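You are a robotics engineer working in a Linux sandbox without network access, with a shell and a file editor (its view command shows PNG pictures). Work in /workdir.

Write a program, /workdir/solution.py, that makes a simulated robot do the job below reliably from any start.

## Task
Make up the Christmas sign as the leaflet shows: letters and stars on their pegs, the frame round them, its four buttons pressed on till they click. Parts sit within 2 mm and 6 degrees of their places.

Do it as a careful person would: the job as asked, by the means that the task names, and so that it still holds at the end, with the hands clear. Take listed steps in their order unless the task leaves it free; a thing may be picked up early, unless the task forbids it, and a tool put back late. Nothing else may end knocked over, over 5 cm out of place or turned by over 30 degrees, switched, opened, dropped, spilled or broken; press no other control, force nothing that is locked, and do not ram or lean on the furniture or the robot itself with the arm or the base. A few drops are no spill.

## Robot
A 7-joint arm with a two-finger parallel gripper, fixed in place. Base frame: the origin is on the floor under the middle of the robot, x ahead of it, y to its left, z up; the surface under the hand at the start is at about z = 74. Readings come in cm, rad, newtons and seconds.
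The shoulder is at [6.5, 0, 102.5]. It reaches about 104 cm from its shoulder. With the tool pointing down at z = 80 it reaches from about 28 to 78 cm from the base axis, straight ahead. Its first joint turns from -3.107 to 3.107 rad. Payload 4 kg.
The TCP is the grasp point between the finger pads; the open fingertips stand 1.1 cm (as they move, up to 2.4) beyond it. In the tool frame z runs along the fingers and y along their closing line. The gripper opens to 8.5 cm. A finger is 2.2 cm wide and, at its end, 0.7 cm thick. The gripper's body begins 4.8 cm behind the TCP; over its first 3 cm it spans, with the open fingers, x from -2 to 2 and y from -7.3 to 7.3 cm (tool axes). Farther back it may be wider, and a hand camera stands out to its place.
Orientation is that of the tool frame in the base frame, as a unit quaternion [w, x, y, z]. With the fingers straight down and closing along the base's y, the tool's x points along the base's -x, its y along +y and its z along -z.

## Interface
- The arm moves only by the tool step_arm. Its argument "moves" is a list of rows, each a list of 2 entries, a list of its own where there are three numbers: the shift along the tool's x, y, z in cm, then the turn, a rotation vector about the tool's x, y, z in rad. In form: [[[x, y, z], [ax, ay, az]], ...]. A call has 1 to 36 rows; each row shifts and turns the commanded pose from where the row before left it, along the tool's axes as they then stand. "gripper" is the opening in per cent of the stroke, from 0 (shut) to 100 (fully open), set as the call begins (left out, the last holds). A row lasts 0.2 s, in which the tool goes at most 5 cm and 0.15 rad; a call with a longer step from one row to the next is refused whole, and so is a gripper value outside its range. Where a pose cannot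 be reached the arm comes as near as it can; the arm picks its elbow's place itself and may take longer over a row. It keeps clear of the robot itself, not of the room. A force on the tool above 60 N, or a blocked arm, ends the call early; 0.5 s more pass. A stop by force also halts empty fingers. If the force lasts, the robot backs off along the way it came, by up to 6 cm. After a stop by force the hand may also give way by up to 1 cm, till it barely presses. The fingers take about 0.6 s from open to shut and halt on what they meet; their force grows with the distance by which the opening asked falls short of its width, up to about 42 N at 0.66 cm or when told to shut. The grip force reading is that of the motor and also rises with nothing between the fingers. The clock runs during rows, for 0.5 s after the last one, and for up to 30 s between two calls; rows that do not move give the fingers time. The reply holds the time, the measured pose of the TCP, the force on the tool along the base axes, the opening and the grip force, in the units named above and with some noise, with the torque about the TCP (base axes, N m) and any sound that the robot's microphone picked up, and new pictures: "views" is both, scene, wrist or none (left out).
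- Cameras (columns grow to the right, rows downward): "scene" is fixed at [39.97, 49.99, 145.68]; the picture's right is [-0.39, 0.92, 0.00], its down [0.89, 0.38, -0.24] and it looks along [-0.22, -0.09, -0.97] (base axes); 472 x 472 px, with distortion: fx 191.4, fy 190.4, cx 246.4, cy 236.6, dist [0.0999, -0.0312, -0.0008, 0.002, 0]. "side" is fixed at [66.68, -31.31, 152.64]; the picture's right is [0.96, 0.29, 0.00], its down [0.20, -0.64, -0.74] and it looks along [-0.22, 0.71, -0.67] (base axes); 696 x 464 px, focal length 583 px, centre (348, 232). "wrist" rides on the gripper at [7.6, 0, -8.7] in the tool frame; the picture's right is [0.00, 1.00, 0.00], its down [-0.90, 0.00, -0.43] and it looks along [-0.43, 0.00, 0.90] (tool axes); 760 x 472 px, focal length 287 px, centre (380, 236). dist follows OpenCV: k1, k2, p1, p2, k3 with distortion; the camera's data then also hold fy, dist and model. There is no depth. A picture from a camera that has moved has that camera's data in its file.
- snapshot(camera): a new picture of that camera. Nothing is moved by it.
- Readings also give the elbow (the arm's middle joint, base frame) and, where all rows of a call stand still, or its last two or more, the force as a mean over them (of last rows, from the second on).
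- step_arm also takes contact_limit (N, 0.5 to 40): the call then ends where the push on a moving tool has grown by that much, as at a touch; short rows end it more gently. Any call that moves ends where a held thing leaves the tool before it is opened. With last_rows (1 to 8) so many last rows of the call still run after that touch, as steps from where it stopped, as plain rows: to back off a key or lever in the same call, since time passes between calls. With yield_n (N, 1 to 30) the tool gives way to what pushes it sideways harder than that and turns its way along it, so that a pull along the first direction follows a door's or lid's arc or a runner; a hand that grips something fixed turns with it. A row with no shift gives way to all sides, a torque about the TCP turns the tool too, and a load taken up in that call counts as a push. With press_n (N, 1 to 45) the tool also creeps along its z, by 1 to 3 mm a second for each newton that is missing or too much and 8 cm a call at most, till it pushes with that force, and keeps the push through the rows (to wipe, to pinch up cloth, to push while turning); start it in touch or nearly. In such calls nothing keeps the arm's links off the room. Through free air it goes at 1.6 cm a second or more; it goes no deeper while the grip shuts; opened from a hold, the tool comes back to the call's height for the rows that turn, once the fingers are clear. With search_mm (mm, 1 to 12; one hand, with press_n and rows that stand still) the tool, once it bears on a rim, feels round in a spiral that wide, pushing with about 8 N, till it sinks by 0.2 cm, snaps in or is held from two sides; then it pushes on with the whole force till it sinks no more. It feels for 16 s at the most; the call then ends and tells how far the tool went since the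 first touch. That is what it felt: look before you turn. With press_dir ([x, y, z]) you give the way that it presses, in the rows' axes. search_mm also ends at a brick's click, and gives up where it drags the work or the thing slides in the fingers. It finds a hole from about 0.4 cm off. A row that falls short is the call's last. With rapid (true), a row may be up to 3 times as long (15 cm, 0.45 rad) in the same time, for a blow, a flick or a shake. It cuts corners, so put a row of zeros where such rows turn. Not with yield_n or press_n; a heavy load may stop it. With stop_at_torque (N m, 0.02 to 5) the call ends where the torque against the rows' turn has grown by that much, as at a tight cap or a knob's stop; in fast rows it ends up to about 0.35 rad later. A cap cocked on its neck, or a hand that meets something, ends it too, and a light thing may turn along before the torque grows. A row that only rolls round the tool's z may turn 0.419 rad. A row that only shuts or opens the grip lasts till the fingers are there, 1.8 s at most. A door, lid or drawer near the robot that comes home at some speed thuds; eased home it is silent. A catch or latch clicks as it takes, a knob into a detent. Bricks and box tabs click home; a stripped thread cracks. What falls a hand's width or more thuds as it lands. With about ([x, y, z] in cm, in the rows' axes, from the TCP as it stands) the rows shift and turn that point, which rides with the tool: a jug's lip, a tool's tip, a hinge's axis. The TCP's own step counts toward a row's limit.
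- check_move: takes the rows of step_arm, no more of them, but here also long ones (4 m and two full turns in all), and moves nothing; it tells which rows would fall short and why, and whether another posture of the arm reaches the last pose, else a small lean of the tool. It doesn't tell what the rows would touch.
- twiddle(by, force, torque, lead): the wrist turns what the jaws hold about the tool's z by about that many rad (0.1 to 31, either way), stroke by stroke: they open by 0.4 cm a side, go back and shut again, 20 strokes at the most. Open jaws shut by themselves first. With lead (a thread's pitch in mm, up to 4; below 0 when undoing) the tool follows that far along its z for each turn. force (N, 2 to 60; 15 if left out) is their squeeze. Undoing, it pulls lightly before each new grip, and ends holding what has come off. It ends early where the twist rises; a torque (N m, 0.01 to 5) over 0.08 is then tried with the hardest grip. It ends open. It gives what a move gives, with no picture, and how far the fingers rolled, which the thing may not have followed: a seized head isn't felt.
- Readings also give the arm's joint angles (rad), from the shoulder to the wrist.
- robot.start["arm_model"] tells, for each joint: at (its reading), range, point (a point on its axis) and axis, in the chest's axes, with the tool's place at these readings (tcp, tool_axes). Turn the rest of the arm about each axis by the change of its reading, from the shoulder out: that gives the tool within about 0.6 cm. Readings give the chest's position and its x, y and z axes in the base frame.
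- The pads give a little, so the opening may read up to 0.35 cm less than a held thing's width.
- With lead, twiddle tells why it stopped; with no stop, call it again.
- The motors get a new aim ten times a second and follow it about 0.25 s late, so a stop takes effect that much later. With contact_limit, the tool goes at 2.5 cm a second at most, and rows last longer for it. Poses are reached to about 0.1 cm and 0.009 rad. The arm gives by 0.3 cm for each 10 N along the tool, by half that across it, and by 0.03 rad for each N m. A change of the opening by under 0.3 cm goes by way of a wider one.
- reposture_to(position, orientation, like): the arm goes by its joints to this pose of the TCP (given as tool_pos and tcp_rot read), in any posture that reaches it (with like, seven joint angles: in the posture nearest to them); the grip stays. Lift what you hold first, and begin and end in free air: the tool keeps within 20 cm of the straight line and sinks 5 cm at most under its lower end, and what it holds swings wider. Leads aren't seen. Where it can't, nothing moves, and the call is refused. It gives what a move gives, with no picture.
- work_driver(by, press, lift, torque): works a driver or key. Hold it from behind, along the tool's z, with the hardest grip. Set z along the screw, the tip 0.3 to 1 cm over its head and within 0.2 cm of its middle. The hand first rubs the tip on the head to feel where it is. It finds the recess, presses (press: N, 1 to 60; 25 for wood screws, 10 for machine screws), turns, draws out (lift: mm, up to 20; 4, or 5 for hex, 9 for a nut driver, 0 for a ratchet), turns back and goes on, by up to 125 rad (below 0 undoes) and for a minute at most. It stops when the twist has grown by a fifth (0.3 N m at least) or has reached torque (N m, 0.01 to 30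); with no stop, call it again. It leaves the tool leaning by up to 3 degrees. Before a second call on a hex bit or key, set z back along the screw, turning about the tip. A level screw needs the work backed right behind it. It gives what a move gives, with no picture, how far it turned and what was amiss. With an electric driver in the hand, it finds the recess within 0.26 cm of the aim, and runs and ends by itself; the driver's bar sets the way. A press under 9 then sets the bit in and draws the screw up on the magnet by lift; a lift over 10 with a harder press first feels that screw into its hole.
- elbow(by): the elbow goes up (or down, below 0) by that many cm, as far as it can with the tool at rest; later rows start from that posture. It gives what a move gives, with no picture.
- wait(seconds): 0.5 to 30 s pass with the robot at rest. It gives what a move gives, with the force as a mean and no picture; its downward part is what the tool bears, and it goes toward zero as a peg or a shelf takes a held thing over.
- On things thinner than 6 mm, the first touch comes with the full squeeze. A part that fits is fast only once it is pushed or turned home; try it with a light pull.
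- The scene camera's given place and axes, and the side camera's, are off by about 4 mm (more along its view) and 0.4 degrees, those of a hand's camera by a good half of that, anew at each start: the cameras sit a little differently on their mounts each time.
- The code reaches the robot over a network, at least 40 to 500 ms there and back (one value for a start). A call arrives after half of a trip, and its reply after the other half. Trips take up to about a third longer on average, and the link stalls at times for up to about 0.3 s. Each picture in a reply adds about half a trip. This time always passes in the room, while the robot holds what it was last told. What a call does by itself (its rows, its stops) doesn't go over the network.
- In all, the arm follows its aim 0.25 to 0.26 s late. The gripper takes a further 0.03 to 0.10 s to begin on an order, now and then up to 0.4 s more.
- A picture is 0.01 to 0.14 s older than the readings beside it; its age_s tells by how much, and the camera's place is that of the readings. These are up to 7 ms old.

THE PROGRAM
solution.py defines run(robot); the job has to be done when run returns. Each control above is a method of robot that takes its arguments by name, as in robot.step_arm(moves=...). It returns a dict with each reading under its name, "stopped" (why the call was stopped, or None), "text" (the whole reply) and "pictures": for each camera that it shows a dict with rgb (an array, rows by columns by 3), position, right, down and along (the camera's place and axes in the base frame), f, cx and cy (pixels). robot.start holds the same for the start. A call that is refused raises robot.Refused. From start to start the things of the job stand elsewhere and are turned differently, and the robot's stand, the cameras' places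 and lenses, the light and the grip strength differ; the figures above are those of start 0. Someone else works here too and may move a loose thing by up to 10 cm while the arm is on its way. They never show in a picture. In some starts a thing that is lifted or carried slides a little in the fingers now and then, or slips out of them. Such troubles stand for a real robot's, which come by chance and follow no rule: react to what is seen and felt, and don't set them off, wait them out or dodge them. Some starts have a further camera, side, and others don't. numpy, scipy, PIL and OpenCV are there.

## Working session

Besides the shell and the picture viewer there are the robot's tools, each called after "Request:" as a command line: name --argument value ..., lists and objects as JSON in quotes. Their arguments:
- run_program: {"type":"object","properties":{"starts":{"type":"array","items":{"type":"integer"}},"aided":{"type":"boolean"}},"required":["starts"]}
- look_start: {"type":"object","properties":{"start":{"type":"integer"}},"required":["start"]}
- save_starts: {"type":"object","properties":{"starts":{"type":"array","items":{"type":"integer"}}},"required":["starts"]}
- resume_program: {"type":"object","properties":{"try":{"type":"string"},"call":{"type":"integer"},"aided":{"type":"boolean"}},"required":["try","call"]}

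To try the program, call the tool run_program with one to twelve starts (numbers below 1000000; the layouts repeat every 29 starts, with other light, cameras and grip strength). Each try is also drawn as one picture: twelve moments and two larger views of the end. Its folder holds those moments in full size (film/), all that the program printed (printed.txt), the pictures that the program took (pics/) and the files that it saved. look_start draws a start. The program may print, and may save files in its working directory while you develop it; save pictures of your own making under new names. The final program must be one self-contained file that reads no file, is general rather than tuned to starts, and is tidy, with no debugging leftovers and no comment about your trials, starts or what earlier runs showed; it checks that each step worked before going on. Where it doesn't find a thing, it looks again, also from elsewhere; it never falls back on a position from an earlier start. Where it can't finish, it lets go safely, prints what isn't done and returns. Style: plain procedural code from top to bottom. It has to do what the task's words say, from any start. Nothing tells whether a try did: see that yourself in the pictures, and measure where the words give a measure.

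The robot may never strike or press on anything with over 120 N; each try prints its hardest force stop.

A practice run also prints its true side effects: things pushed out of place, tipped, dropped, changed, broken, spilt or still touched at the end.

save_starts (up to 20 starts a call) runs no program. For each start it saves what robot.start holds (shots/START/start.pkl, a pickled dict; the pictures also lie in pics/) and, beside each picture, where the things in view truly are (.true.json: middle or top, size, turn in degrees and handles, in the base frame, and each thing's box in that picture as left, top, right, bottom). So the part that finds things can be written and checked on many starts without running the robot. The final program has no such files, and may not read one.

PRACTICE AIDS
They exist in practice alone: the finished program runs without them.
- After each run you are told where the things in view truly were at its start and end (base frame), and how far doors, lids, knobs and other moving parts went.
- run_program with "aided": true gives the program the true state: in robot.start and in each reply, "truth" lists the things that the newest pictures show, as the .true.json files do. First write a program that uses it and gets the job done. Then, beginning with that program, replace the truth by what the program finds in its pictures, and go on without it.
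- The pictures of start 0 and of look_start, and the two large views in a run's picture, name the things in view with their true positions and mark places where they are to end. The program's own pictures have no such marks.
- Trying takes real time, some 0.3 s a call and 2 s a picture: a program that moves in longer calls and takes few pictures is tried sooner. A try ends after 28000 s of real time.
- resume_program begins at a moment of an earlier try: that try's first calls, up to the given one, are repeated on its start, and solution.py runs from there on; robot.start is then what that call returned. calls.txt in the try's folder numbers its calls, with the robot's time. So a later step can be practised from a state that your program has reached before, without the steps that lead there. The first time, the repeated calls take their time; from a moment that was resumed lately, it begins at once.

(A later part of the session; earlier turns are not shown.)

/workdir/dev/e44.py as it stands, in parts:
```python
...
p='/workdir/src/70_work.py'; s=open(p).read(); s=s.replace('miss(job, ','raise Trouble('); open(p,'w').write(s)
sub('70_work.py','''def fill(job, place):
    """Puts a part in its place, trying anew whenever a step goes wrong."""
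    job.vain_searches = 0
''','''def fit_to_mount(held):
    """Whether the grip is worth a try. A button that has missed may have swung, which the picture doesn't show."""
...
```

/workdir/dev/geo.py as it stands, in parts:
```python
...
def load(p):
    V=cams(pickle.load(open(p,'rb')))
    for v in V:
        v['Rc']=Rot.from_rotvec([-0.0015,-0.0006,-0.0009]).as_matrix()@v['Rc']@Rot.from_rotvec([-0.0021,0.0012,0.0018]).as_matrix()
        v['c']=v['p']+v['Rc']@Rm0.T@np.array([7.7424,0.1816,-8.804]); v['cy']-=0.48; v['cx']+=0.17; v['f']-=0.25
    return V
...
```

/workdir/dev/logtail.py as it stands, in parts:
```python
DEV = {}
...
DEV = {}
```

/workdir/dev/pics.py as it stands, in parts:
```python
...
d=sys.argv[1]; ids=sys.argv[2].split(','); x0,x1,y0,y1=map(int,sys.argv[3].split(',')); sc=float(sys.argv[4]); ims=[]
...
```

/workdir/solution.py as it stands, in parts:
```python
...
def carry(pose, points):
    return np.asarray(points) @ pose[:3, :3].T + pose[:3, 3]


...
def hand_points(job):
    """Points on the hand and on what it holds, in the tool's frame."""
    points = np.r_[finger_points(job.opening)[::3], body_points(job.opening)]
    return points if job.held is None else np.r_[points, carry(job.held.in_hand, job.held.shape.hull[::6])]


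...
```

Request:
run_program --starts '[58,88,60,61,63,65,68,73,129,130,99,107]'

```text
start 58: the program ran to its end; ended at 704 s after 287 calls; force stops 0; side effects: none; picture: runs/024_start58/film.png
truly, at the start (base frame, cm): gingham peg board middle [49.2, 45.3, 75.9], turned -51.0 degrees; thick red h middle [63.7, 16.5, 74.6], turned -128.0 degrees; thick red o middle [19.5, 46.6, 74.6], turned -60.0 degrees; thick green h middle [26.6, 66.0, 74.6], turned 128.0 degrees; thick green o middle [52.3, 13.8, 74.6], turned 167.0 degrees; thick white h middle [15.9, 55.1, 74.6], turned -56.0 degrees; thick white o middle [84.5, 38.5, 74.6], turned -176.0 degrees; thick star middle [36.7, 70.2, 74.6], turned 38.0 degrees; thick star middle [71.5, 35.5, 74.6], turned 103.0 degrees; long frame strip middle [34.9, 32.3, 74.6], turned -46.0 degrees; short frame strip middle [33.4, 56.5, 74.6], turned 36.0 degrees; long frame strip middle [37.8, 35.5, 74.6], turned -47.0 degrees; short frame strip middle [67.3, 26.2, 74.6], turned -39.0 degrees; corner button middle [23.5, 58.1, 74.7], turned -66.0 degrees; corner button middle [26.0, 35.1, 74.7], turned 137.0 degrees; corner button middle [34.3, 26.4, 74.7], turned 8.0 degrees
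truly, at the end (base frame, cm): gingham peg board middle [49.1, 45.4, 75.9], turned -51.0 degrees; thick red h middle [46.7, 54.3, 76.4], turned -51.0 degrees; thick red o middle [49.8, 50.4, 76.4], turned -51.0 degrees; thick green h middle [54.1, 44.9, 76.4], turned 129.0 degrees; thick green o middle [57.3, 41.1, 76.4], turned -52.0 degrees; thick white h middle [44.8, 45.2, 76.4], turned -51.0 degrees; thick white o middle [47.9, 41.3, 76.4], turned -51.0 degrees; thick star middle [51.5, 36.4, 76.4], turned 92.0 degrees; thick star middle [40.7, 50.0, 76.4], turned 93.0 degrees; long frame strip middle [42.4, 40.1, 76.4], turned -51.0 degrees; short frame strip middle [40.9, 55.7, 76.4], turned 39.0 degrees; long frame strip middle [55.9, 50.8, 76.4], turned 129.0 degrees; short frame strip middle [57.3, 35.2, 76.4], turned 39.0 degrees; corner button middle [47.7, 61.0, 77.8], turned 158.0 degrees; corner button middle [34.3, 50.3, 77.8], turned 83.0 degrees; corner button middle [50.6, 29.8, 77.8], turned -5.0 degrees
white O: it lay too near other things for a grip
yellow star: the fingers didn't close on the part
The sign is made up.

start 88: the program ran to its end; ended at 592 s after 249 calls; force stops 0; side effects: none; picture: runs/024_start88/film.png
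truly, at the start (base frame, cm): gingham peg board middle [49.3, 49.4, 75.9], turned -45.0 degrees; thick red h middle [62.5, 28.4, 74.6], turned -33.0 degrees; thick red o middle [20.6, 52.9, 74.6], turned 72.0 degrees; thick green h middle [23.8, 68.6, 74.6], turned -86.0 degrees; thick green o middle [53.3, 24.3, 74.6], turned -59.0 degrees; thick white h middle [32.1, 81.3, 74.6], turned 41.0 degrees; thick white o middle [67.4, 35.2, 74.6], turned -45.0 degrees; thick star middle [43.2, 78.8, 74.6], turned 119.0 degrees; thick star middle [76.4, 40.3, 74.6], turned -144.0 degrees; long frame strip middle [35.4, 37.5, 74.6], turned -45.0 degrees; short frame strip middle [32.3, 62.0, 74.6], turned 31.0 degrees; long frame strip middle [37.9, 40.2, 74.6], turned -45.0 degrees; short frame strip middle [65.4, 40.2, 74.6], turned 46.0 degrees; corner button middle [14.3, 56.8, 74.7], turned 25.0 degrees; corner button middle [48.5, 21.1, 74.7], turned 146.0 degrees; corner button middle [15.6, 61.4, 74.7], turned 50.0 degrees
truly, at the end (base frame, cm): gingham peg board middle [49.2, 49.5, 75.9], turned -46.0 degrees; thick red h middle [45.8, 58.1, 76.4], turned 134.0 degrees; thick red o middle [49.3, 54.5, 76.4], turned 134.0 degrees; thick green h middle [54.2, 49.6, 76.4], turned -45.0 degrees; thick green o middle [57.7, 46.0, 76.4], turned 134.0 degrees; thick white h middle [44.9, 48.8, 76.4], turned 134.0 degrees; thick white o middle [48.4, 45.2, 76.4], turned 134.0 degrees; thick star middle [40.3, 53.2, 76.4], turned 99.0 degrees; thick star middle [52.9, 41.0, 76.4], turned -46.0 degrees; long frame strip middle [43.0, 43.5, 76.4], turned 134.0 degrees; short frame strip middle [40.0, 58.8, 76.4], turned 45.0 degrees; long frame strip middle [55.3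, 55.6, 76.4], turned -45.0 degrees; short frame strip middle [58.4, 40.2, 76.4], turned 44.0 degrees; corner button middle [33.9, 52.9, 77.8], turned -33.0 degrees; corner button middle [52.2, 34.2, 77.8], turned -178.0 degrees; corner button middle [46.1, 64.9, 77.8], turned -99.0 degrees
The sign is made up.

start 60: the program ran to its end; ended at 809 s after 314 calls; force stops 0; side effects: none; picture: runs/024_start60/film.png
truly, at the start (base frame, cm): gingham peg board middle [46.7, 43.1, 75.9], turned -44.0 degrees; thick red h middle [58.6, 19.0, 74.6], turned -44.0 degrees; thick red o middle [17.5, 42.4, 74.6], turned -108.0 degrees; thick green h middle [23.0, 47.4, 74.6], turned 29.0 degrees; thick green o middle [51.3, 15.4, 74.6], turned -156.0 degrees; thick white h middle [24.5, 59.8, 74.6], turned 55.0 degrees; thick white o middle [61.3, 25.5, 74.6], turned -45.0 degrees; thick star middle [35.7, 67.3, 74.6], turned 164.0 degrees; thick star middle [69.2, 32.1, 74.6], turned 8.0 degrees; long frame strip middle [31.8, 26.9, 74.6], turned -45.0 degrees; short frame strip middle [34.5, 56.5, 74.6], turned 46.0 degrees; long frame strip middle [36.4, 33.4, 74.6], turned -51.0 degrees; short frame strip middle [60.0, 31.6, 74.6], turned 42.0 degrees; corner button middle [31.8, 60.9, 74.7], turned 22.0 degrees; corner button middle [49.4, 22.1, 74.7], turned -155.0 degrees; corner button middle [13.9, 49.8, 74.7], turned 22.0 degrees
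truly, at the end (base frame, cm): gingham peg board middle [60.3, 40.5, 75.9], turned -45.0 degrees; thick red h middle [56.7, 49.0, 76.4], turned -45.0 degrees; thick red o middle [60.3, 45.5, 76.4], turned -45.0 degrees; thick green h middle [65.3, 40.6, 76.4], turned 136.0 degrees; thick green o middle [68.9, 37.1, 76.4], turned 135.0 degrees; thick white h middle [56.0, 39.6, 76.4], turned -45.0 degrees; thick white o middle [59.5, 36.1, 76.4], turned -45.0 degrees; thick star middle [51.3, 44.0, 76.4], turned 99.0 degrees; thick star middle [63.7, 31.8, 76.4], turned 99.0 degrees; long frame strip middle [54.2, 34.3, 76.4], turned 135.0 degrees; short frame strip middle [50.9, 49.6, 76.4], turned 45.0 degrees; long frame strip middle [66.3, 46.6, 76.4], turned 135.0 degrees; short frame strip middle [69.6, 31.3, 76.4], turned 45.0 degrees; corner button middle [57.0, 55.8, 77.8], turned 5.0 degrees; corner button middle [75.6, 37.4, 77.8], turned -140.0 degrees; corner button middle [63.6, 25.1, 77.8], turned -1.0 degrees
red O: the part didn't go down on its pegs
white O: it lay too near other things for a grip
yellow star: the part isn't where it was
brown long strip: the strip's far end missed its post
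brown short strip: the part isn't where it was
brown short strip: it lay too near other things for a grip
The sign is made up.

start 61: the program ran to its end; ended at 678 s after 253 calls; force stops 0; side effects: none; picture: runs/024_start61/film.png
truly, at the start (base frame, cm): gingham peg board middle [45.3, 48.3, 75.9], turned -44.0 degrees; thick red h middle [58.6, 25.7, 74.6], turned -20.0 degrees; thick red o middle [17.4, 49.2, 74.6], turned 46.0 degrees; thick green h middle [22.0, 62.0, 74.6], turned -161.0 degrees; thick green o middle [55.1, 18.9, 74.6], turned -42.0 degrees; thick white h middle [27.4, 78.1, 74.6], turned -179.0 degrees; thick white o middle [68.6, 34.1, 74.6], turned -48.0 degrees; thick star middle [33.8, 71.3, 74.6], turned -56.0 degrees; thick star middle [75.9, 40.9, 74.6], turned 102.0 degrees; long frame strip middle [32.3, 33.4, 74.6], turned -47.0 degrees; short frame strip middle [32.7, 60.6, 74.6], turned 41.0 degrees; long frame strip middle [33.8, 39.1, 74.6], turned -41.0 degrees; short frame strip middle [58.9, 37.7, 74.6], turned 43.0 degrees; corner button middle [10.0, 58.4, 74.7], turned 130.0 degrees; corner button middle [50.6, 28.3, 74.7], turned -94.0 degrees; corner button middle [28.4, 31.7, 74.7], turned 120.0 degrees
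truly, at the end (base frame, cm): gingham peg board middle [45.5, 48.4, 75.9], turned -45.0 degrees; thick red h middle [42.0, 57.0, 76.4], turned -45.0 degrees; thick red o middle [45.5, 53.5, 76.4], turned 135.0 degrees; thick green h middle [50.5, 48.6, 76.4], turned -45.0 degrees; thick green o middle [54.0, 45.0, 76.4], turned 135.0 degrees; thick white h middle [41.2, 47.6, 76.4], turned 136.0 degrees; thick white o middle [44.7, 44.1, 76.4], turned 135.0 degrees; thick star middle [37.0, 51.9, 76.4], turned -117.0 degrees; thick star middle [49.1, 39.6, 76.4], turned 173.0 degrees; long frame strip middle [39.4, 42.3, 76.4], turned 135.0 degrees; short frame strip middle [36.2, 57.6, 76.4], turned 45.0 degrees; long frame strip middle [51.5, 54.6, 76.4], turned 135.0 degrees; short frame strip middle [54.7, 39.2, 76.4], turned 45.0 degrees; corner button middle [42.2, 63.8, 77.8], turned -16.0 degrees; corner button middle [60.8, 45.4, 77.8], turned 8.0 degrees; corner button middle [30.1, 51.5, 77.8], turned 92.0 degrees
yellow star: the part slipped out of the fingers
red button: the part isn't where it was
The sign is made up.

start 63: the program ran to its end; ended at 650 s after 270 calls; force stops 0; side effects: none; picture: runs/024_start63/film.png
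truly, at the start (base frame, cm): gingham peg board middle [47.9, 35.5, 75.9], turned -47.0 degrees; thick red h middle [60.0, 14.3, 74.6], turned 122.0 degrees; thick red o middle [22.7, 36.6, 74.6], turned -47.0 degrees; thick green h middle [14.6, 45.4, 74.6], turned -118.0 degrees; thick green o middle [47.3, 5.6, 74.6], turned 9.0 degrees; thick white h middle [20.1, 65.7, 74.6], turned -146.0 degrees; thick white o middle [74.1, 31.7, 74.6], turned 144.0 degrees; thick star middle [30.5, 58.1, 74.6], turned 50.0 degrees; thick star middle [68.6, 23.4, 74.6], turned -64.0 degrees; long frame strip middle [30.9, 17.2, 74.6], turned -45.0 degrees; short frame strip middle [33.0, 47.0, 74.6], turned 48.0 degrees; long frame strip middle [34.9, 22.3, 74.6], turned -55.0 degrees; short frame strip middle [58.5, 20.7, 74.6], turned 45.0 degrees; corner button middle [23.9, 56.1, 74.7], turned 151.0 degrees; corner button middle [50.9, 10.5, 74.7], turned 6.0 degrees; corner button middle [17.6, 40.4, 74.7], turned -171.0 degrees
truly, at the end (base frame, cm): gingham peg board middle [48.0, 35.4, 75.9], turned -47.0 degrees; thick red h middle [44.9, 44.1, 76.4], turned -47.0 degrees; thick red o middle [48.3, 40.4, 76.4], turned -47.0 degrees; thick green h middle [53.0, 35.3, 76.4], turned 133.0 degrees; thick green o middle [56.4, 31.7, 76.4], turned 133.0 degrees; thick white h middle [43.7, 34.8, 76.4], turned 133.0 degrees; thick white o middle [47.1, 31.1, 76.4], turned 133.0 degrees; thick star middle [39.4, 39.6, 76.4], turned 24.0 degrees; thick star middle [51.2, 26.8, 76.4], turned 24.0 degrees; long frame strip middle [41.7, 29.6, 76.4], turned -47.0 degrees; short frame strip middle [39.1, 45.1, 76.4], turned 42.0 degrees; long frame strip middle [54.4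, 41.3, 76.4], turned 133.0 degrees; short frame strip middle [56.9, 25.9, 76.4], turned 43.0 degrees; corner button middle [45.4, 50.9, 77.8], turned 8.0 degrees; corner button middle [50.6, 20.0, 77.8], turned 67.0 degrees; corner button middle [32.8, 39.2, 77.8], turned 145.0 degrees
brown long strip: the strip's far end missed its post
The sign is made up.

start 65: the program ran to its end; ended at 602 s after 247 calls; force stops 0; side effects: none; picture: runs/024_start65/film.png
truly, at the start (base frame, cm): gingham peg board middle [52.5, 34.0, 75.9], turned -46.0 degrees; thick red h middle [67.2, 13.7, 74.6], turned 126.0 degrees; thick red o middle [25.8, 39.9, 74.6], turned 141.0 degrees; thick green h middle [47.0, 59.5, 74.6], turned -18.0 degrees; thick green o middle [60.3, 1.5, 74.6], turned -79.0 degrees; thick white h middle [25.8, 50.0, 74.6], turned 139.0 degrees; thick white o middle [75.8, 14.6, 74.6], turned 53.0 degrees; thick star middle [39.7, 65.5, 74.6], turned -133.0 degrees; thick star middle [79.0, 27.3, 74.6], turned 105.0 degrees; long frame strip middle [38.5, 19.8, 74.6], turned -41.0 degrees; short frame strip middle [37.1, 49.1, 74.6], turned 34.0 degrees; long frame strip middle [41.7, 25.8, 74.6], turned -45.0 degrees; short frame strip middle [64.3, 21.3, 74.6], turned 48.0 degrees; corner button middle [25.4, 30.2, 74.7], turned 56.0 degrees; corner button middle [60.6, 10.5, 74.7], turned 82.0 degrees; corner button middle [20.3, 47.3, 74.7], turned -63.0 degrees
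truly, at the end (base frame, cm): gingham peg board middle [52.5, 34.1, 75.9], turned -46.0 degrees; thick red h middle [49.1, 42.7, 76.4], turned 134.0 degrees; thick red o middle [52.6, 39.1, 76.4], turned -45.0 degrees; thick green h middle [57.5, 34.1, 76.4], turned -46.0 degrees; thick green o middle [61.0, 30.5, 76.4], turned 135.0 degrees; thick white h middle [48.2, 33.4, 76.4], turned -46.0 degrees; thick white o middle [51.6, 29.8, 76.4], turned -46.0 degrees; thick star middle [43.8, 37.6, 76.4], turned 171.0 degrees; thick star middle [55.9, 25.1, 76.4], turned 170.0 degrees; long frame strip middle [46.3, 28.1, 76.4], turned -46.0 degrees; short frame strip middle [43.4, 43.5, 76.4], turned 44.0 degrees; long frame strip middle [58.7, 40.1, 76.4], turned -46.0 degrees; short frame strip middle [61.6, 24.7, 76.4], turned 44.0 degrees; corner button middle [37.2, 37.5, 77.8], turned 24.0 degrees; corner button middle [67.8, 30.7, 77.8], turned -134.0 degrees; corner button middle [49.5, 49.5, 77.8], turned 105.0 degrees
The sign is made up.

start 68: the program ran to its end; ended at 636 s after 236 calls; force stops 0; side effects: none; picture: runs/024_start68/film.png
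truly, at the start (base frame, cm): gingham peg board middle [46.4, 40.5, 75.9], turned -38.0 degrees; thick red h middle [75.5, 36.7, 74.6], turned 152.0 degrees; thick red o middle [22.8, 62.6, 74.6], turned 13.0 degrees; thick green h middle [35.4, 64.6, 74.6], turned 167.0 degrees; thick green o middle [56.8, 11.6, 74.6], turned -124.0 degrees; thick white h middle [27.1, 55.5, 74.6], turned 30.0 degrees; thick white o middle [64.1, 24.7, 74.6], turned -51.0 degrees; thick star middle [25.8, 72.8, 74.6], turned -113.0 degrees; thick star middle [70.0, 30.0, 74.6], turned -7.0 degrees; long frame strip middle [29.8, 27.8, 74.6], turned -43.0 degrees; short frame strip middle [32.7, 53.5, 74.6], turned 45.0 degrees; long frame strip middle [33.2, 31.1, 74.6], turned -47.0 degrees; short frame strip middle [55.9, 24.1, 74.6], turned 45.0 degrees; corner button middle [20.6, 44.6, 74.7], turned -7.0 degrees; corner button middle [55.7, 18.8, 74.7], turned 110.0 degrees; corner button middle [12.0, 52.6, 74.7], turned -15.0 degrees
truly, at the end (base frame, cm): gingham peg board middle [46.5, 40.6, 75.9], turned -38.0 degrees; thick red h middle [42.0, 48.6, 76.4], turned 142.0 degrees; thick red o middle [45.9, 45.5, 76.4], turned -38.0 degrees; thick green h middle [51.4, 41.3, 76.4], turned 142.0 degrees; thick green o middle [55.4, 38.2, 76.4], turned -38.0 degrees; thick white h middle [42.3, 39.3, 76.4], turned -38.0 degrees; thick white o middle [46.2, 36.2, 76.4], turned -38.0 degrees; thick star middle [51.4, 32.3, 76.4], turned -110.0 degrees; thick star middle [37.3, 43.2, 76.4], turned 35.0 degrees; long frame strip middle [41.2, 33.7, 76.4], turned -38.0 degrees; short frame strip middle [36.1, 48.6, 76.4], turned 52.0 degrees; long frame strip middle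 [51.7, 47.4, 76.4], turned -38.0 degrees; short frame strip middle [56.8, 32.6, 76.4], turned 52.0 degrees; corner button middle [41.3, 55.4, 77.8], turned -134.0 degrees; corner button middle [51.6, 25.7, 77.8], turned -167.0 degrees; corner button middle [30.8, 41.8, 77.8], turned -82.0 degrees
red button: the part slipped out of the fingers
The sign is made up.

start 73: the program ran to its end; ended at 543 s after 247 calls; force stops 0; side effects: none; picture: runs/024_start73/film.png
truly, at the start (base frame, cm): gingham peg board middle [31.5, -50.0, 75.9], turned 180.0 degrees; thick red h middle [3.9, -48.6, 74.6], turned 176.0 degrees; thick red o middle [55.5, -59.6, 74.6], turned 36.0 degrees; thick green h middle [65.8, -51.9, 74.6], turned 64.0 degrees; thick green o middle [3.4, -39.7, 74.6], turned -72.0 degrees; thick white h middle [54.5, -42.8, 74.6], turned 157.0 degrees; thick white o middle [9.1, -72.9, 74.6], turned 35.0 degrees; thick star middle [66.3, -65.8, 74.6], turned 35.0 degrees; thick star middle [9.6, -64.3, 74.6], turned 7.0 degrees; long frame strip middle [30.0, -30.7, 74.6], turned 174.0 degrees; short frame strip middle [48.5, -52.9, 74.6], turned -87.0 degrees; long frame strip middle [31.5, -36.4, 74.6], turned -177.0 degrees; short frame strip middle [10.4, -49.2, 74.6], turned 100.0 degrees; corner button middle [48.6, -32.9, 74.7], turned -88.0 degrees; corner button middle [12.3, -32.9, 74.7], turned -18.0 degrees; corner button middle [53.7, -50.6, 74.7], turned -56.0 degrees
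truly, at the end (base frame, cm): gingham peg board middle [31.5, -49.9, 75.9], turned -179.0 degrees; thick red h middle [40.0, -53.4, 76.4], turned -179.0 degrees; thick red o middle [35.0, -53.4, 76.4], turned 1.0 degrees; thick green h middle [28.0, -53.5, 76.4], turned 1.0 degrees; thick green o middle [23.0, -53.6, 76.4], turned 1.0 degrees; thick white h middle [33.9, -46.3, 76.4], turned -179.0 degrees; thick white o middle [28.9, -46.3, 76.4], turned -179.0 degrees; thick star middle [22.5, -46.5, 76.4], turned 109.0 degrees; thick star middle [40.3, -46.0, 76.4], turned -35.0 degrees; long frame strip middle [31.4, -41.3, 76.4], turned -179.0 degrees; short frame strip middle [44.6, -49.8, 76.4], turned -89.0 degrees; long frame strip middle [31.6, -58.5, 76.4], turned -179.0 degrees; short frame strip middle [18.3, -50.1, 76.4], turned 91.0 degrees; corner button middle [44.5, -41.1, 77.8], turned -169.0 degrees; corner button middle [18.5, -58.6, 77.8], turned 88.0 degrees; corner button middle [44.7, -58.3, 77.8], turned 178.0 degrees
The sign is made up.

start 129: the program ran to its end; ended at 588 s after 240 calls; force stops 0; side effects: none; picture: runs/024_start129/film.png
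truly, at the start (base frame, cm): gingham peg board middle [56.2, 44.6, 75.9], turned -43.0 degrees; thick red h middle [66.8, 21.0, 74.6], turned -40.0 degrees; thick red o middle [36.4, 65.3, 74.6], turned -84.0 degrees; thick green h middle [30.2, 59.7, 74.6], turned -64.0 degrees; thick green o middle [60.5, 15.4, 74.6], turned -44.0 degrees; thick white h middle [39.0, 74.2, 74.6], turned -37.0 degrees; thick white o middle [74.6, 26.9, 74.6], turned 28.0 degrees; thick star middle [32.5, 76.9, 74.6], turned -50.0 degrees; thick star middle [83.3, 38.9, 74.6], turned -14.0 degrees; long frame strip middle [42.4, 30.4, 74.6], turned -45.0 degrees; short frame strip middle [37.1, 52.6, 74.6], turned 58.0 degrees; long frame strip middle [47.5, 34.0, 74.6], turned -46.0 degrees; short frame strip middle [68.5, 31.4, 74.6], turned 40.0 degrees; corner button middle [20.0, 53.1, 74.7], turned -156.0 degrees; corner button middle [41.4, 26.3, 74.7], turned 52.0 degrees; corner button middle [27.6, 40.0, 74.7], turned 31.0 degrees
truly, at the end (base frame, cm): gingham peg board middle [56.6, 44.4, 75.9], turned -43.0 degrees; thick red h middle [52.8, 52.9, 76.4], turned 137.0 degrees; thick red o middle [56.5, 49.4, 76.4], turned 137.0 degrees; thick green h middle [61.6, 44.7, 76.4], turned 137.0 degrees; thick green o middle [65.3, 41.3, 76.4], turned 137.0 degrees; thick white h middle [52.3, 43.5, 76.4], turned -43.0 degrees; thick white o middle [56.0, 40.1, 76.4], turned -43.0 degrees; thick star middle [48.0, 47.7, 76.4], turned -115.0 degrees; thick star middle [60.7, 35.8, 76.4], turned -115.0 degrees; long frame strip middle [50.7, 38.1, 76.4], turned 137.0 degrees; short frame strip middle [47.0, 53.4, 76.4], turned 47.0 degrees; long frame strip middle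 [62.4, 50.8, 76.4], turned -43.0 degrees; short frame strip middle [66.2, 35.5, 76.4], turned 47.0 degrees; corner button middle [52.9, 59.7, 77.8], turned 63.0 degrees; corner button middle [41.2, 47.1, 77.8], turned 57.0 degrees; corner button middle [60.3, 29.2, 77.8], turned 51.0 degrees
The sign is made up.

start 130: the program ran to its end; ended at 602 s after 257 calls; force stops 0; side effects: none; picture: runs/024_start130/film.png
truly, at the start (base frame, cm): gingham peg board middle [56.5, 35.9, 75.9], turned -43.0 degrees; thick red h middle [67.4, 13.9, 74.6], turned -146.0 degrees; thick red o middle [22.3, 41.3, 74.6], turned -64.0 degrees; thick green h middle [29.1, 50.9, 74.6], turned -170.0 degrees; thick green o middle [62.6, 8.8, 74.6], turned -35.0 degrees; thick white h middle [47.8, 56.0, 74.6], turned -144.0 degrees; thick white o middle [75.7, 22.9, 74.6], turned -55.0 degrees; thick star middle [39.3, 60.4, 74.6], turned 73.0 degrees; thick star middle [83.6, 25.9, 74.6], turned 170.0 degrees; long frame strip middle [43.8, 22.7, 74.6], turned -42.0 degrees; short frame strip middle [36.3, 47.9, 74.6], turned 46.0 degrees; long frame strip middle [45.8, 26.7, 74.6], turned -45.0 degrees; short frame strip middle [69.1, 24.3, 74.6], turned 45.0 degrees; corner button middle [51.7, 69.8, 74.7], turned 177.0 degrees; corner button middle [45.3, 14.7, 74.7], turned -30.0 degrees; corner button middle [44.2, 50.7, 74.7], turned 96.0 degrees
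truly, at the end (base frame, cm): gingham peg board middle [56.8, 36.2, 75.9], turned -44.0 degrees; thick red h middle [53.2, 44.7, 76.4], turned 136.0 degrees; thick red o middle [56.8, 41.2, 76.4], turned 136.0 degrees; thick green h middle [61.8, 36.4, 76.4], turned 136.0 degrees; thick green o middle [65.4, 32.9, 76.4], turned 136.0 degrees; thick white h middle [52.5, 35.3, 76.4], turned 136.0 degrees; thick white o middle [56.1, 31.8, 76.4], turned -44.0 degrees; thick star middle [47.9, 39.8, 76.4], turned 28.0 degrees; thick star middle [60.6, 27.3, 76.4], turned 172.0 degrees; long frame strip middle [50.8, 30.0, 76.4], turned -44.0 degrees; short frame strip middle [47.3, 45.2, 76.4], turned 46.0 degrees; long frame strip middle [62.8, 42.4, 76.4], turned -44.0 degrees; short frame strip middle [66.2, 27.1, 76.4], turned 46.0 degrees; corner button middle [41.4, 39.0, 77.8], turned 140.0 degrees; corner button middle [72.2, 33.3, 77.8], turned 107.0 degrees; corner button middle [53.3, 51.5, 77.8], turned -22.0 degrees
red H: the part isn't where it was
The sign is made up.

start 99: the program ran to its end; ended at 616 s after 270 calls; force stops 0; side effects: none; picture: runs/024_start99/film.png
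truly, at the start (base frame, cm): gingham peg board middle [39.0, 40.8, 75.9], turned -45.0 degrees; thick red h middle [43.8, 10.2, 74.6], turned 121.0 degrees; thick red o middle [7.2, 53.0, 74.6], turned -87.0 degrees; thick green h middle [24.6, 78.2, 74.6], turned -40.0 degrees; thick green o middle [60.5, 20.4, 74.6], turned 37.0 degrees; thick white h middle [30.1, 61.7, 74.6], turned 119.0 degrees; thick white o middle [73.3, 45.6, 74.6], turned 142.0 degrees; thick star middle [18.6, 70.4, 74.6], turned 123.0 degrees; thick star middle [55.3, 15.3, 74.6], turned -58.0 degrees; long frame strip middle [18.9, 33.4, 74.6], turned -46.0 degrees; short frame strip middle [20.1, 51.8, 74.6], turned 32.0 degrees; long frame strip middle [30.2, 29.2, 74.6], turned -45.0 degrees; short frame strip middle [54.7, 27.6, 74.6], turned 58.0 degrees; corner button middle [32.3, 19.9, 74.7], turned -13.0 degrees; corner button middle [36.1, 16.0, 74.7], turned -144.0 degrees; corner button middle [13.8, 63.6, 74.7], turned -17.0 degrees
truly, at the end (base frame, cm): gingham peg board middle [39.2, 40.7, 75.9], turned -45.0 degrees; thick red h middle [35.7, 49.2, 76.4], turned -45.0 degrees; thick red o middle [39.2, 45.7, 76.4], turned -45.0 degrees; thick green h middle [44.2, 40.7, 76.4], turned -45.0 degrees; thick green o middle [47.7, 37.3, 76.4], turned 135.0 degrees; thick white h middle [34.9, 39.9, 76.4], turned 135.0 degrees; thick white o middle [38.5, 36.3, 76.4], turned 135.0 degrees; thick star middle [30.3, 44.2, 76.4], turned 99.0 degrees; thick star middle [43.0, 32.2, 76.4], turned -45.0 degrees; long frame strip middle [33.1, 34.5, 76.4], turned 135.0 degrees; short frame strip middle [29.9, 49.9, 76.4], turned 45.0 degrees; long frame strip middle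 [45.3, 46.8, 76.4], turned 135.0 degrees; short frame strip middle [48.5, 31.5, 76.4], turned 45.0 degrees; corner button middle [23.8, 43.7, 77.8], turned -23.0 degrees; corner button middle [42.5, 25.3, 77.8], turned -112.0 degrees; corner button middle [35.9, 56.0, 77.8], turned -166.0 degrees
white O: it lay too near other things for a grip
The sign is made up.

start 107: the program ran to its end; ended at 591 s after 253 calls; force stops 0; side effects: none; picture: runs/024_start107/film.png
truly, at the start (base frame, cm): gingham peg board middle [53.6, 31.8, 75.9], turned 134.0 degrees; thick red h middle [61.5, 7.8, 74.6], turned -38.0 degrees; thick red o middle [25.5, 45.7, 74.6], turned 120.0 degrees; thick green h middle [35.8, 46.2, 74.6], turned -55.0 degrees; thick green o middle [53.8, 3.9, 74.6], turned 102.0 degrees; thick white h middle [46.4, 19.4, 74.6], turned 121.0 degrees; thick white o middle [67.3, 14.8, 74.6], turned -130.0 degrees; thick star middle [42.1, 53.4, 74.6], turned 45.0 degrees; thick star middle [74.4, 19.4, 74.6], turned -76.0 degrees; long frame strip middle [34.5, 16.0, 74.6], turned -40.0 degrees; short frame strip middle [36.7, 39.4, 74.6], turned 47.0 degrees; long frame strip middle [38.7, 19.7, 74.6], turned -45.0 degrees; short frame strip middle [62.0, 17.2, 74.6], turned 45.0 degrees; corner button middle [26.3, 38.6, 74.7], turned -31.0 degrees; corner button middle [37.6, 25.9, 74.7], turned -93.0 degrees; corner button middle [23.6, 29.7, 74.7], turned 74.0 degrees
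truly, at the end (base frame, cm): gingham peg board middle [53.6, 31.6, 75.9], turned 135.0 degrees; thick red h middle [57.1, 23.1, 76.4], turned -45.0 degrees; thick red o middle [53.6, 26.6, 76.4], turned -45.0 degrees; thick green h middle [48.6, 31.6, 76.4], turned 135.0 degrees; thick green o middle [45.1, 35.1, 76.4], turned 135.0 degrees; thick white h middle [57.9, 32.4, 76.4], turned 135.0 degrees; thick white o middle [54.5, 36.0, 76.4], turned 135.0 degrees; thick star middle [50.1, 40.6, 76.4], turned -10.0 degrees; thick star middle [62.5, 28.0, 76.4], turned -82.0 degrees; long frame strip middle [59.8, 37.7, 76.4], turned -45.0 degrees; short frame strip middle [62.8, 22.4, 76.4], turned 45.0 degrees; long frame strip middle [47.5, 25.6, 76.4], turned -45.0 degrees; short frame strip middle [44.5, 40.9, 76.4], turned 45.0 degrees; corner button middle [69.0, 28.4, 77.8], turned 56.0 degrees; corner button middle [38.3, 34.9, 77.8], turned -105.0 degrees; corner button middle [50.5, 47.0, 77.8], turned -50.0 degrees
red H: the part isn't where it was
brown short strip: it lay too near other things for a grip
The sign is made up.
```

```bash
cd /workdir && ls runs/024_start60 runs/024_start60/film && ls runs/024_start60/pics | wc -l && head -c 1500 runs/024_start60/calls.txt && cat dev/pics.py
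```

```text
runs/024_start60:
calls.txt
film
film.png
pics
printed.txt
solution.py

runs/024_start60/film:
00_0s.png
01_26s.png
02_75s.png
03_111s.png
04_145s.png
05_182s.png
06_262s.png
07_328s.png
08_409s.png
09_516s.png
10_711s.png
11_809s.png
182
1 1.1 s step_arm
2 3.4 s reposture_to
3 6.6 s reposture_to
4 9.8 s reposture_to
5 13.0 s reposture_to
6 14.0 s step_arm
7 16.6 s step_arm
8 20.7 s step_arm
9 26.1 s step_arm
10 29.3 s step_arm
11 34.6 s step_arm
12 39.8 s step_arm
13 43.0 s step_arm
14 45.2 s elbow
15 49.8 s step_arm
16 59.7 s step_arm
17 67.4 s step_arm
18 75.2 s step_arm
19 84.1 s step_arm
20 93.0 s step_arm
21 105.1 s step_arm
22 107.1 s step_arm
23 109.3 s step_arm
24 110.9 s step_arm
25 112.3 s step_arm
26 118.0 s step_arm
27 119.8 s step_arm
28 121.2 s step_arm
29 122.6 s step_arm
30 124.0 s step_arm
31 125.3 s step_arm
32 127.2 s step_arm
33 128.7 s step_arm
34 130.5 s step_arm
35 136.2 s step_arm
36 138.2 s step_arm
37 139.5 s step_arm
38 141.5 s step_arm
39 143.1 s step_arm
40 144.5 s step_arm
41 150.3 s step_arm
42 152.1 s step_arm
43 153.5 s step_arm
44 154.8 s step_arm
45 156.4 s step_arm
46 157.7 s step_arm
47 159.4 s step_arm
48 161.2 s step_arm
49 162.6 s step_arm
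50 164.0 s step_arm
51 165.3 s step_arm
52 166.7 s step_arm
53 168.5 s step_arm
54 170.1 s step_arm
55 171.8 s step_arm
56 178.1 s step_arm
57 180.2 s step_arm
58 182.3 s step_arm
59 183.9 s step_arm
60 185.5 s step_arm
61 191.5 s step_arm
62 193.3 s step_arm
63 200.3 s step_arm
64 208.2 s step_arm
65 209.9 s step_arm
66 211.3 s step_arm
67 213.2 s step_arm
68 214.9 s step_arm
69 216.7 s step_arm
70 222.4 s step_arm
71 224.5 s step_arm
72 226.5 s step_arm
73 228.1 s step_arm
74 229.5 s step_arm
75 235.3 s step_arm
76 237.2 s step_arm
import sys,cv2,numpy as np,json
d=sys.argv[1]; ids=sys.argv[2].split(','); x0,x1,y0,y1=map(int,sys.argv[3].split(',')); sc=float(sys.argv[4]); ims=[]
for i in ids:
    im=cv2.resize(cv2.imread(f'/workdir/runs/{d}/pics/{int(i):03d}_wrist.png')[y0:y1,x0:x1],None,fx=sc,fy=sc,interpolation=cv2.INTER_CUBIC if sc>1 else cv2.INTER_AREA)
    cv2.putText(im,i,(4,22),0,0.8,(0,255,255),2); ims.append(im)
c=max(1,min(len(ims),1540//ims[0].shape[1]))
while len(ims)%c: ims.append(ims[0]*0)
cv2.imwrite('/tmp/a.png',np.vstack([np.hstack(ims[i:i+c]) for i in range(0,len(ims),c)]))
```

View /workdir/runs/024_start60/film.png

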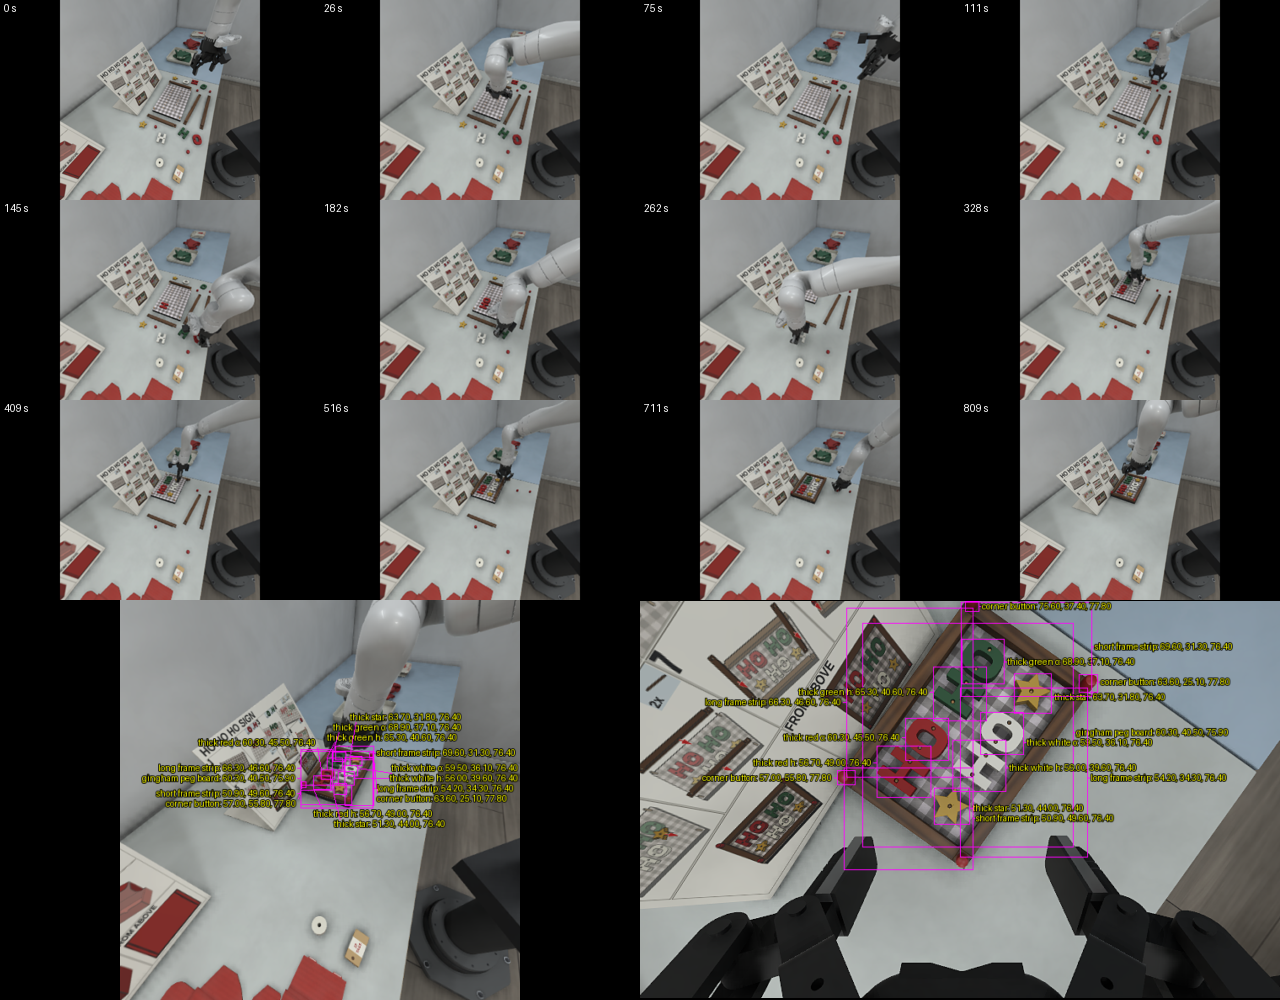

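```bash
cd /workdir && sed -n 56,125p runs/024_start60/calls.txt | awk '{printf "%s:%s ", $1,$2}'; echo; ls runs/024_start60/pics | grep wrist.png | tr '\n' ' ' | sed 's/_wrist.png//g'; echo; cat runs/024_start60/pics/$(ls runs/024_start60/pics | grep wrist.json | sed -n 20p); python3 - <<'E'
import cv2,numpy as np
fs=['05_182s','06_262s','07_328s']
ims=[cv2.imread(f'/workdir/runs/024_start60/film/{f}.png') for f in fs]; print(ims[0].shape)
h=ims[0].shape[0]
cv2.imwrite('/tmp/a.png',np.hstack([cv2.resize(i[int(h*.15):int(h*.8),int(i.shape[1]*.15):int(i.shape[1]*.85)],(510,474),interpolation=cv2.INTER_CUBIC) for i in ims]))
E
```

```text
56:178.1 57:180.2 58:182.3 59:183.9 60:185.5 61:191.5 62:193.3 63:200.3 64:208.2 65:209.9 66:211.3 67:213.2 68:214.9 69:216.7 70:222.4 71:224.5 72:226.5 73:228.1 74:229.5 75:235.3 76:237.2 77:238.6 78:239.9 79:241.3 80:242.7 81:244.5 82:246.1 83:247.8 84:254.4 85:256.4 86:258.6 87:260.1 88:261.6 89:269.0 90:270.6 91:272.0 92:273.4 93:274.8 94:276.5 95:278.2 96:280.0 97:283.5 98:285.4 99:287.8 100:291.6 101:293.0 102:294.4 103:297.4 104:299.7 105:305.3 106:309.7 107:315.5 108:317.5 109:319.7 110:321.3 111:322.6 112:324.4 113:328.4 114:330.2 115:331.6 116:332.9 117:334.4 118:336.1 119:337.7 120:339.5 121:343.0 122:344.6 123:348.8 124:353.9 125:356.5 
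000 009 010 012 014 015 017 019 022 023 025 027 029 031 033 040 050 051 059 066 075 077 083 086 087 093 094 100 109 111 117 125 126 133 135 138 144 152 153 155 157 159 165 170 171 177 186 187 195 197 205 208 209 210 217 218 225 226 235 236 238 239 241 247 248 263 264 271 273 276 282 283 298 299 306 313 314 322 324 325 332 333 339 344 345 350 358 359 361 
{"position": [41.5, 53.41, 88.97], "right": [0.6912, 0.7226, -0.0008], "down": [0.6528, -0.6239, 0.4296], "along": [0.3099, -0.2975, -0.903], "f": 286.9, "cx": 380.0, "cy": 236.0, "age_s": 0.034}(400, 640, 3)
```

View /tmp/a.png

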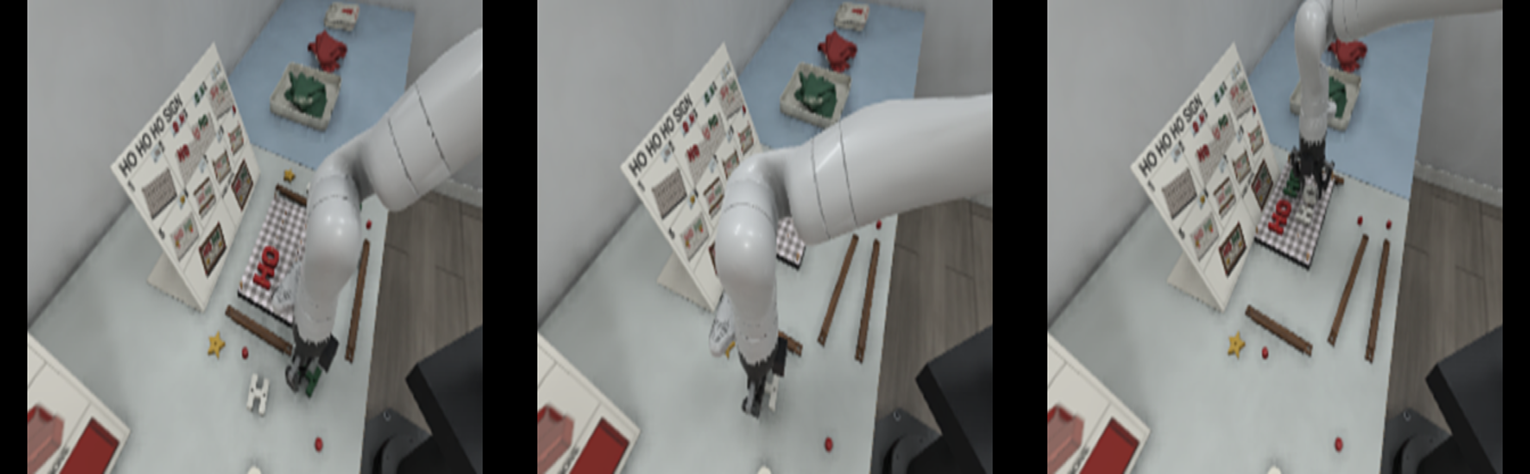

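```bash
cd /workdir && for i in 050 051 059 066 075 077 083 086 087 093 094 100 109 111; do echo -n "$i "; python3 -c "import json;d=json.load(open('runs/024_start60/pics/${i}_wrist.json'));print(d['position'],d['along'])"; done; python3 dev/pics.py 024_start60 51,59,66,75,77,83,86,87,93,94,100,109 0,760,0,472 0.5; grep -c . runs/024_start60/calls.txt; grep -v step_arm runs/024_start60/calls.txt | tr '\n' ';'
```

```text
050 [50.12, 45.07, 89.54] [-0.3436, 0.3249, -0.8812]
051 [20.23, 49.76, 88.56] [-0.1349, -0.4065, -0.9037]
059 [41.43, 53.58, 88.82] [0.3129, -0.3022, -0.9004]
066 [41.5, 53.41, 88.97] [0.3099, -0.2975, -0.903]
075 [41.35, 53.45, 89.85] [0.3101, -0.2985, -0.9026]
077 [31.01, 51.82, 88.79] [-0.3735, -0.2121, -0.903]
083 [58.73, 36.84, 89.11] [-0.3083, 0.3021, -0.9021]
086 [43.59, 39.4, 105.25] [-0.1004, -0.1064, -0.9892]
087 [56.68, 48.63, 87.59] [0.4807, -0.414, -0.773]
093 [56.54, 48.71, 88.47] [0.4746, -0.4158, -0.7758]
094 [57.29, 18.22, 89.7] [-0.2935, -0.1323, -0.9468]
100 [73.69, 33.07, 89.99] [-0.2267, 0.2147, -0.95]
109 [73.56, 33.11, 91.09] [-0.2265, 0.2149, -0.95]
111 [29.79, 67.22, 88.36] [-0.246, -0.3549, -0.9019]
314
2 3.4 s reposture_to;3 6.6 s reposture_to;4 9.8 s reposture_to;5 13.0 s reposture_to;14 45.2 s elbow;104 299.7 s elbow;106 309.7 s elbow;112 324.4 s elbow;125 356.5 s elbow;159 444.0 s elbow;169 460.2 s elbow;200 541.4 s elbow;230 603.2 s elbow;232 611.7 s elbow;312 802.8 s elbow;
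```

View /tmp/a.png

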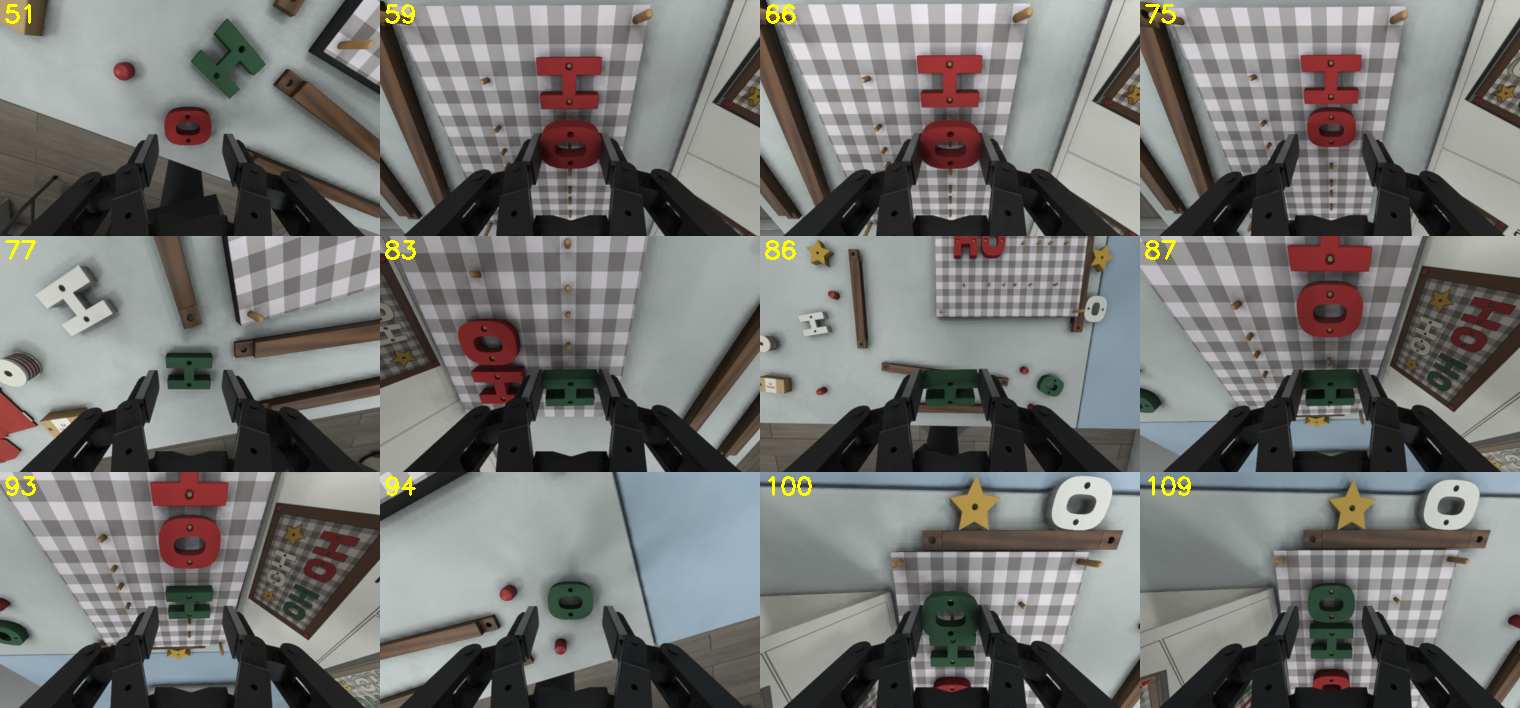

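```bash
cd /workdir && cat dev/logtail.py | head -60; cat > dev/splittail.py <<'E'

_send = send
def send(job, poses, rest=0, opening=None, picture=False, **options):
    poses = list(poses)
    if job.held is not None and job.held.colour == "green" and job.held.kind == "H" and len(poses) > 8 and not DEV.get('split'):
        DEV['split'] = True
        while len(poses) > 1:
            _send(job, poses[:1], picture=True); poses = poses[1:]
            low = carry(job.tool, hand_points(job))[:, 2].min()
            print('SPLIT', DEV['n'], job.reply['t'], job.tool[:3, 3].round(1), 'lowest', round(low, 2), job.force.round(1))
    if sum(p.filled for p in job.places) >= 4 and job.held is None and DEV.get('split') != 'over':
        DEV['split'] = 'over'
        raise job.robot.Refused("enough")
    return _send(job, poses, rest, opening, picture, **options)
E
cat src/*.py dev/splittail.py dev/logtail.py > solution.py
```

```text
DEV = {}
_run = run
def run(robot):
    import pickle, time, traceback
    log = []
    def keep(name, kw, r):
        d = {k: v for k, v in r.items() if k != 'pictures'}
        if 'wrist' in r.get('pictures', {}):
            p = dict(r['pictures']['wrist']); p['png'] = cv2.imencode('.png', p.pop('rgb'))[1]; d['wrist'] = p
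        d['call'] = (name, kw); d['tag'] = DEV.get('tag'); log.append(d); DEV['n'] = len(log) - 1
    class Wrap:
        start = robot.start; Refused = robot.Refused
        def __getattr__(self, name):
            def f(**kw):
                r = getattr(robot, name)(**kw)
                if name != 'check_move': keep(name, kw, r)
                return r
            return f
    keep('start', {}, robot.start)
    t0 = time.time()
    import sys
    out = sys.stdout; sys.stdout = open('dbg.txt', 'w', buffering=1)
    try:
        _run(Wrap())
    except Exception:
        traceback.print_exc(limit=-4, file=sys.stdout)
    finally:
        pickle.dump(log, open('log.pkl', 'wb'))
        if 'job' in DEV: DEV['job'] = {k: v for k, v in vars(DEV['job']).items() if k not in ('robot', 'reply')}
        pickle.dump(DEV, open('dev.pkl', 'wb'))
        sys.stdout.close(); sys.stdout = out
        print(open('dbg.txt').read().strip().split('\n')[-1][:150])
        print('real', round(time.time() - t0), 'cpu', round(time.process_time()))
DEV = {}
```

Request:
run_program --starts '[60]'

```text
start 60: the program ran to its end; ended at 245 s after 95 calls; force stops 0; side effects: none; picture: runs/025_start60/film.png
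truly, at the start (base frame, cm): gingham peg board middle [46.7, 43.1, 75.9], turned -44.0 degrees; thick red h middle [58.6, 19.0, 74.6], turned -44.0 degrees; thick red o middle [17.5, 42.4, 74.6], turned -108.0 degrees; thick green h middle [23.0, 47.4, 74.6], turned 29.0 degrees; thick green o middle [51.3, 15.4, 74.6], turned -156.0 degrees; thick white h middle [24.5, 59.8, 74.6], turned 55.0 degrees; thick white o middle [61.3, 25.5, 74.6], turned -45.0 degrees; thick star middle [35.7, 67.3, 74.6], turned 164.0 degrees; thick star middle [69.2, 32.1, 74.6], turned 8.0 degrees; long frame strip middle [31.8, 26.9, 74.6], turned -45.0 degrees; short frame strip middle [34.5, 56.5, 74.6], turned 46.0 degrees; long frame strip middle [36.4, 33.4, 74.6], turned -51.0 degrees; short frame strip middle [60.0, 31.6, 74.6], turned 42.0 degrees; corner button middle [31.8, 60.9, 74.7], turned 22.0 degrees; corner button middle [49.4, 22.1, 74.7], turned -155.0 degrees; corner button middle [13.9, 49.8, 74.7], turned 22.0 degrees
truly, at the end (base frame, cm): gingham peg board middle [46.7, 43.1, 75.9], turned -43.0 degrees; thick red h middle [43.0, 51.6, 76.4], turned -43.0 degrees; thick red o middle [46.6, 48.1, 76.4], turned -43.0 degrees; thick green h middle [51.7, 43.3, 76.4], turned -43.0 degrees; thick green o middle [55.4, 39.9, 76.4], turned -43.0 degrees; thick white h middle [24.5, 59.8, 74.6], turned 55.0 degrees; thick white o middle [61.3, 25.5, 74.6], turned -45.0 degrees; thick star middle [35.7, 67.3, 74.6], turned 164.0 degrees; thick star middle [69.2, 32.1, 74.6], turned 8.0 degrees; long frame strip middle [31.8, 26.9, 74.6], turned -45.0 degrees; short frame strip middle [34.5, 56.5, 74.6], turned 46.0 degrees; long frame strip middle [36.4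, 33.4, 74.6], turned -51.0 degrees; short frame strip middle [60.0, 31.6, 74.6], turned 42.0 degrees; corner button middle [31.8, 60.9, 74.7], turned 22.0 degrees; corner button middle [49.4, 22.1, 74.7], turned -155.0 degrees; corner button middle [13.9, 49.8, 74.7], turned 22.0 degrees
Not done: white H, white O, yellow star, yellow star, brown long strip, brown long strip, brown short strip, brown short strip, red button, red button
real 310 cpu 43
```

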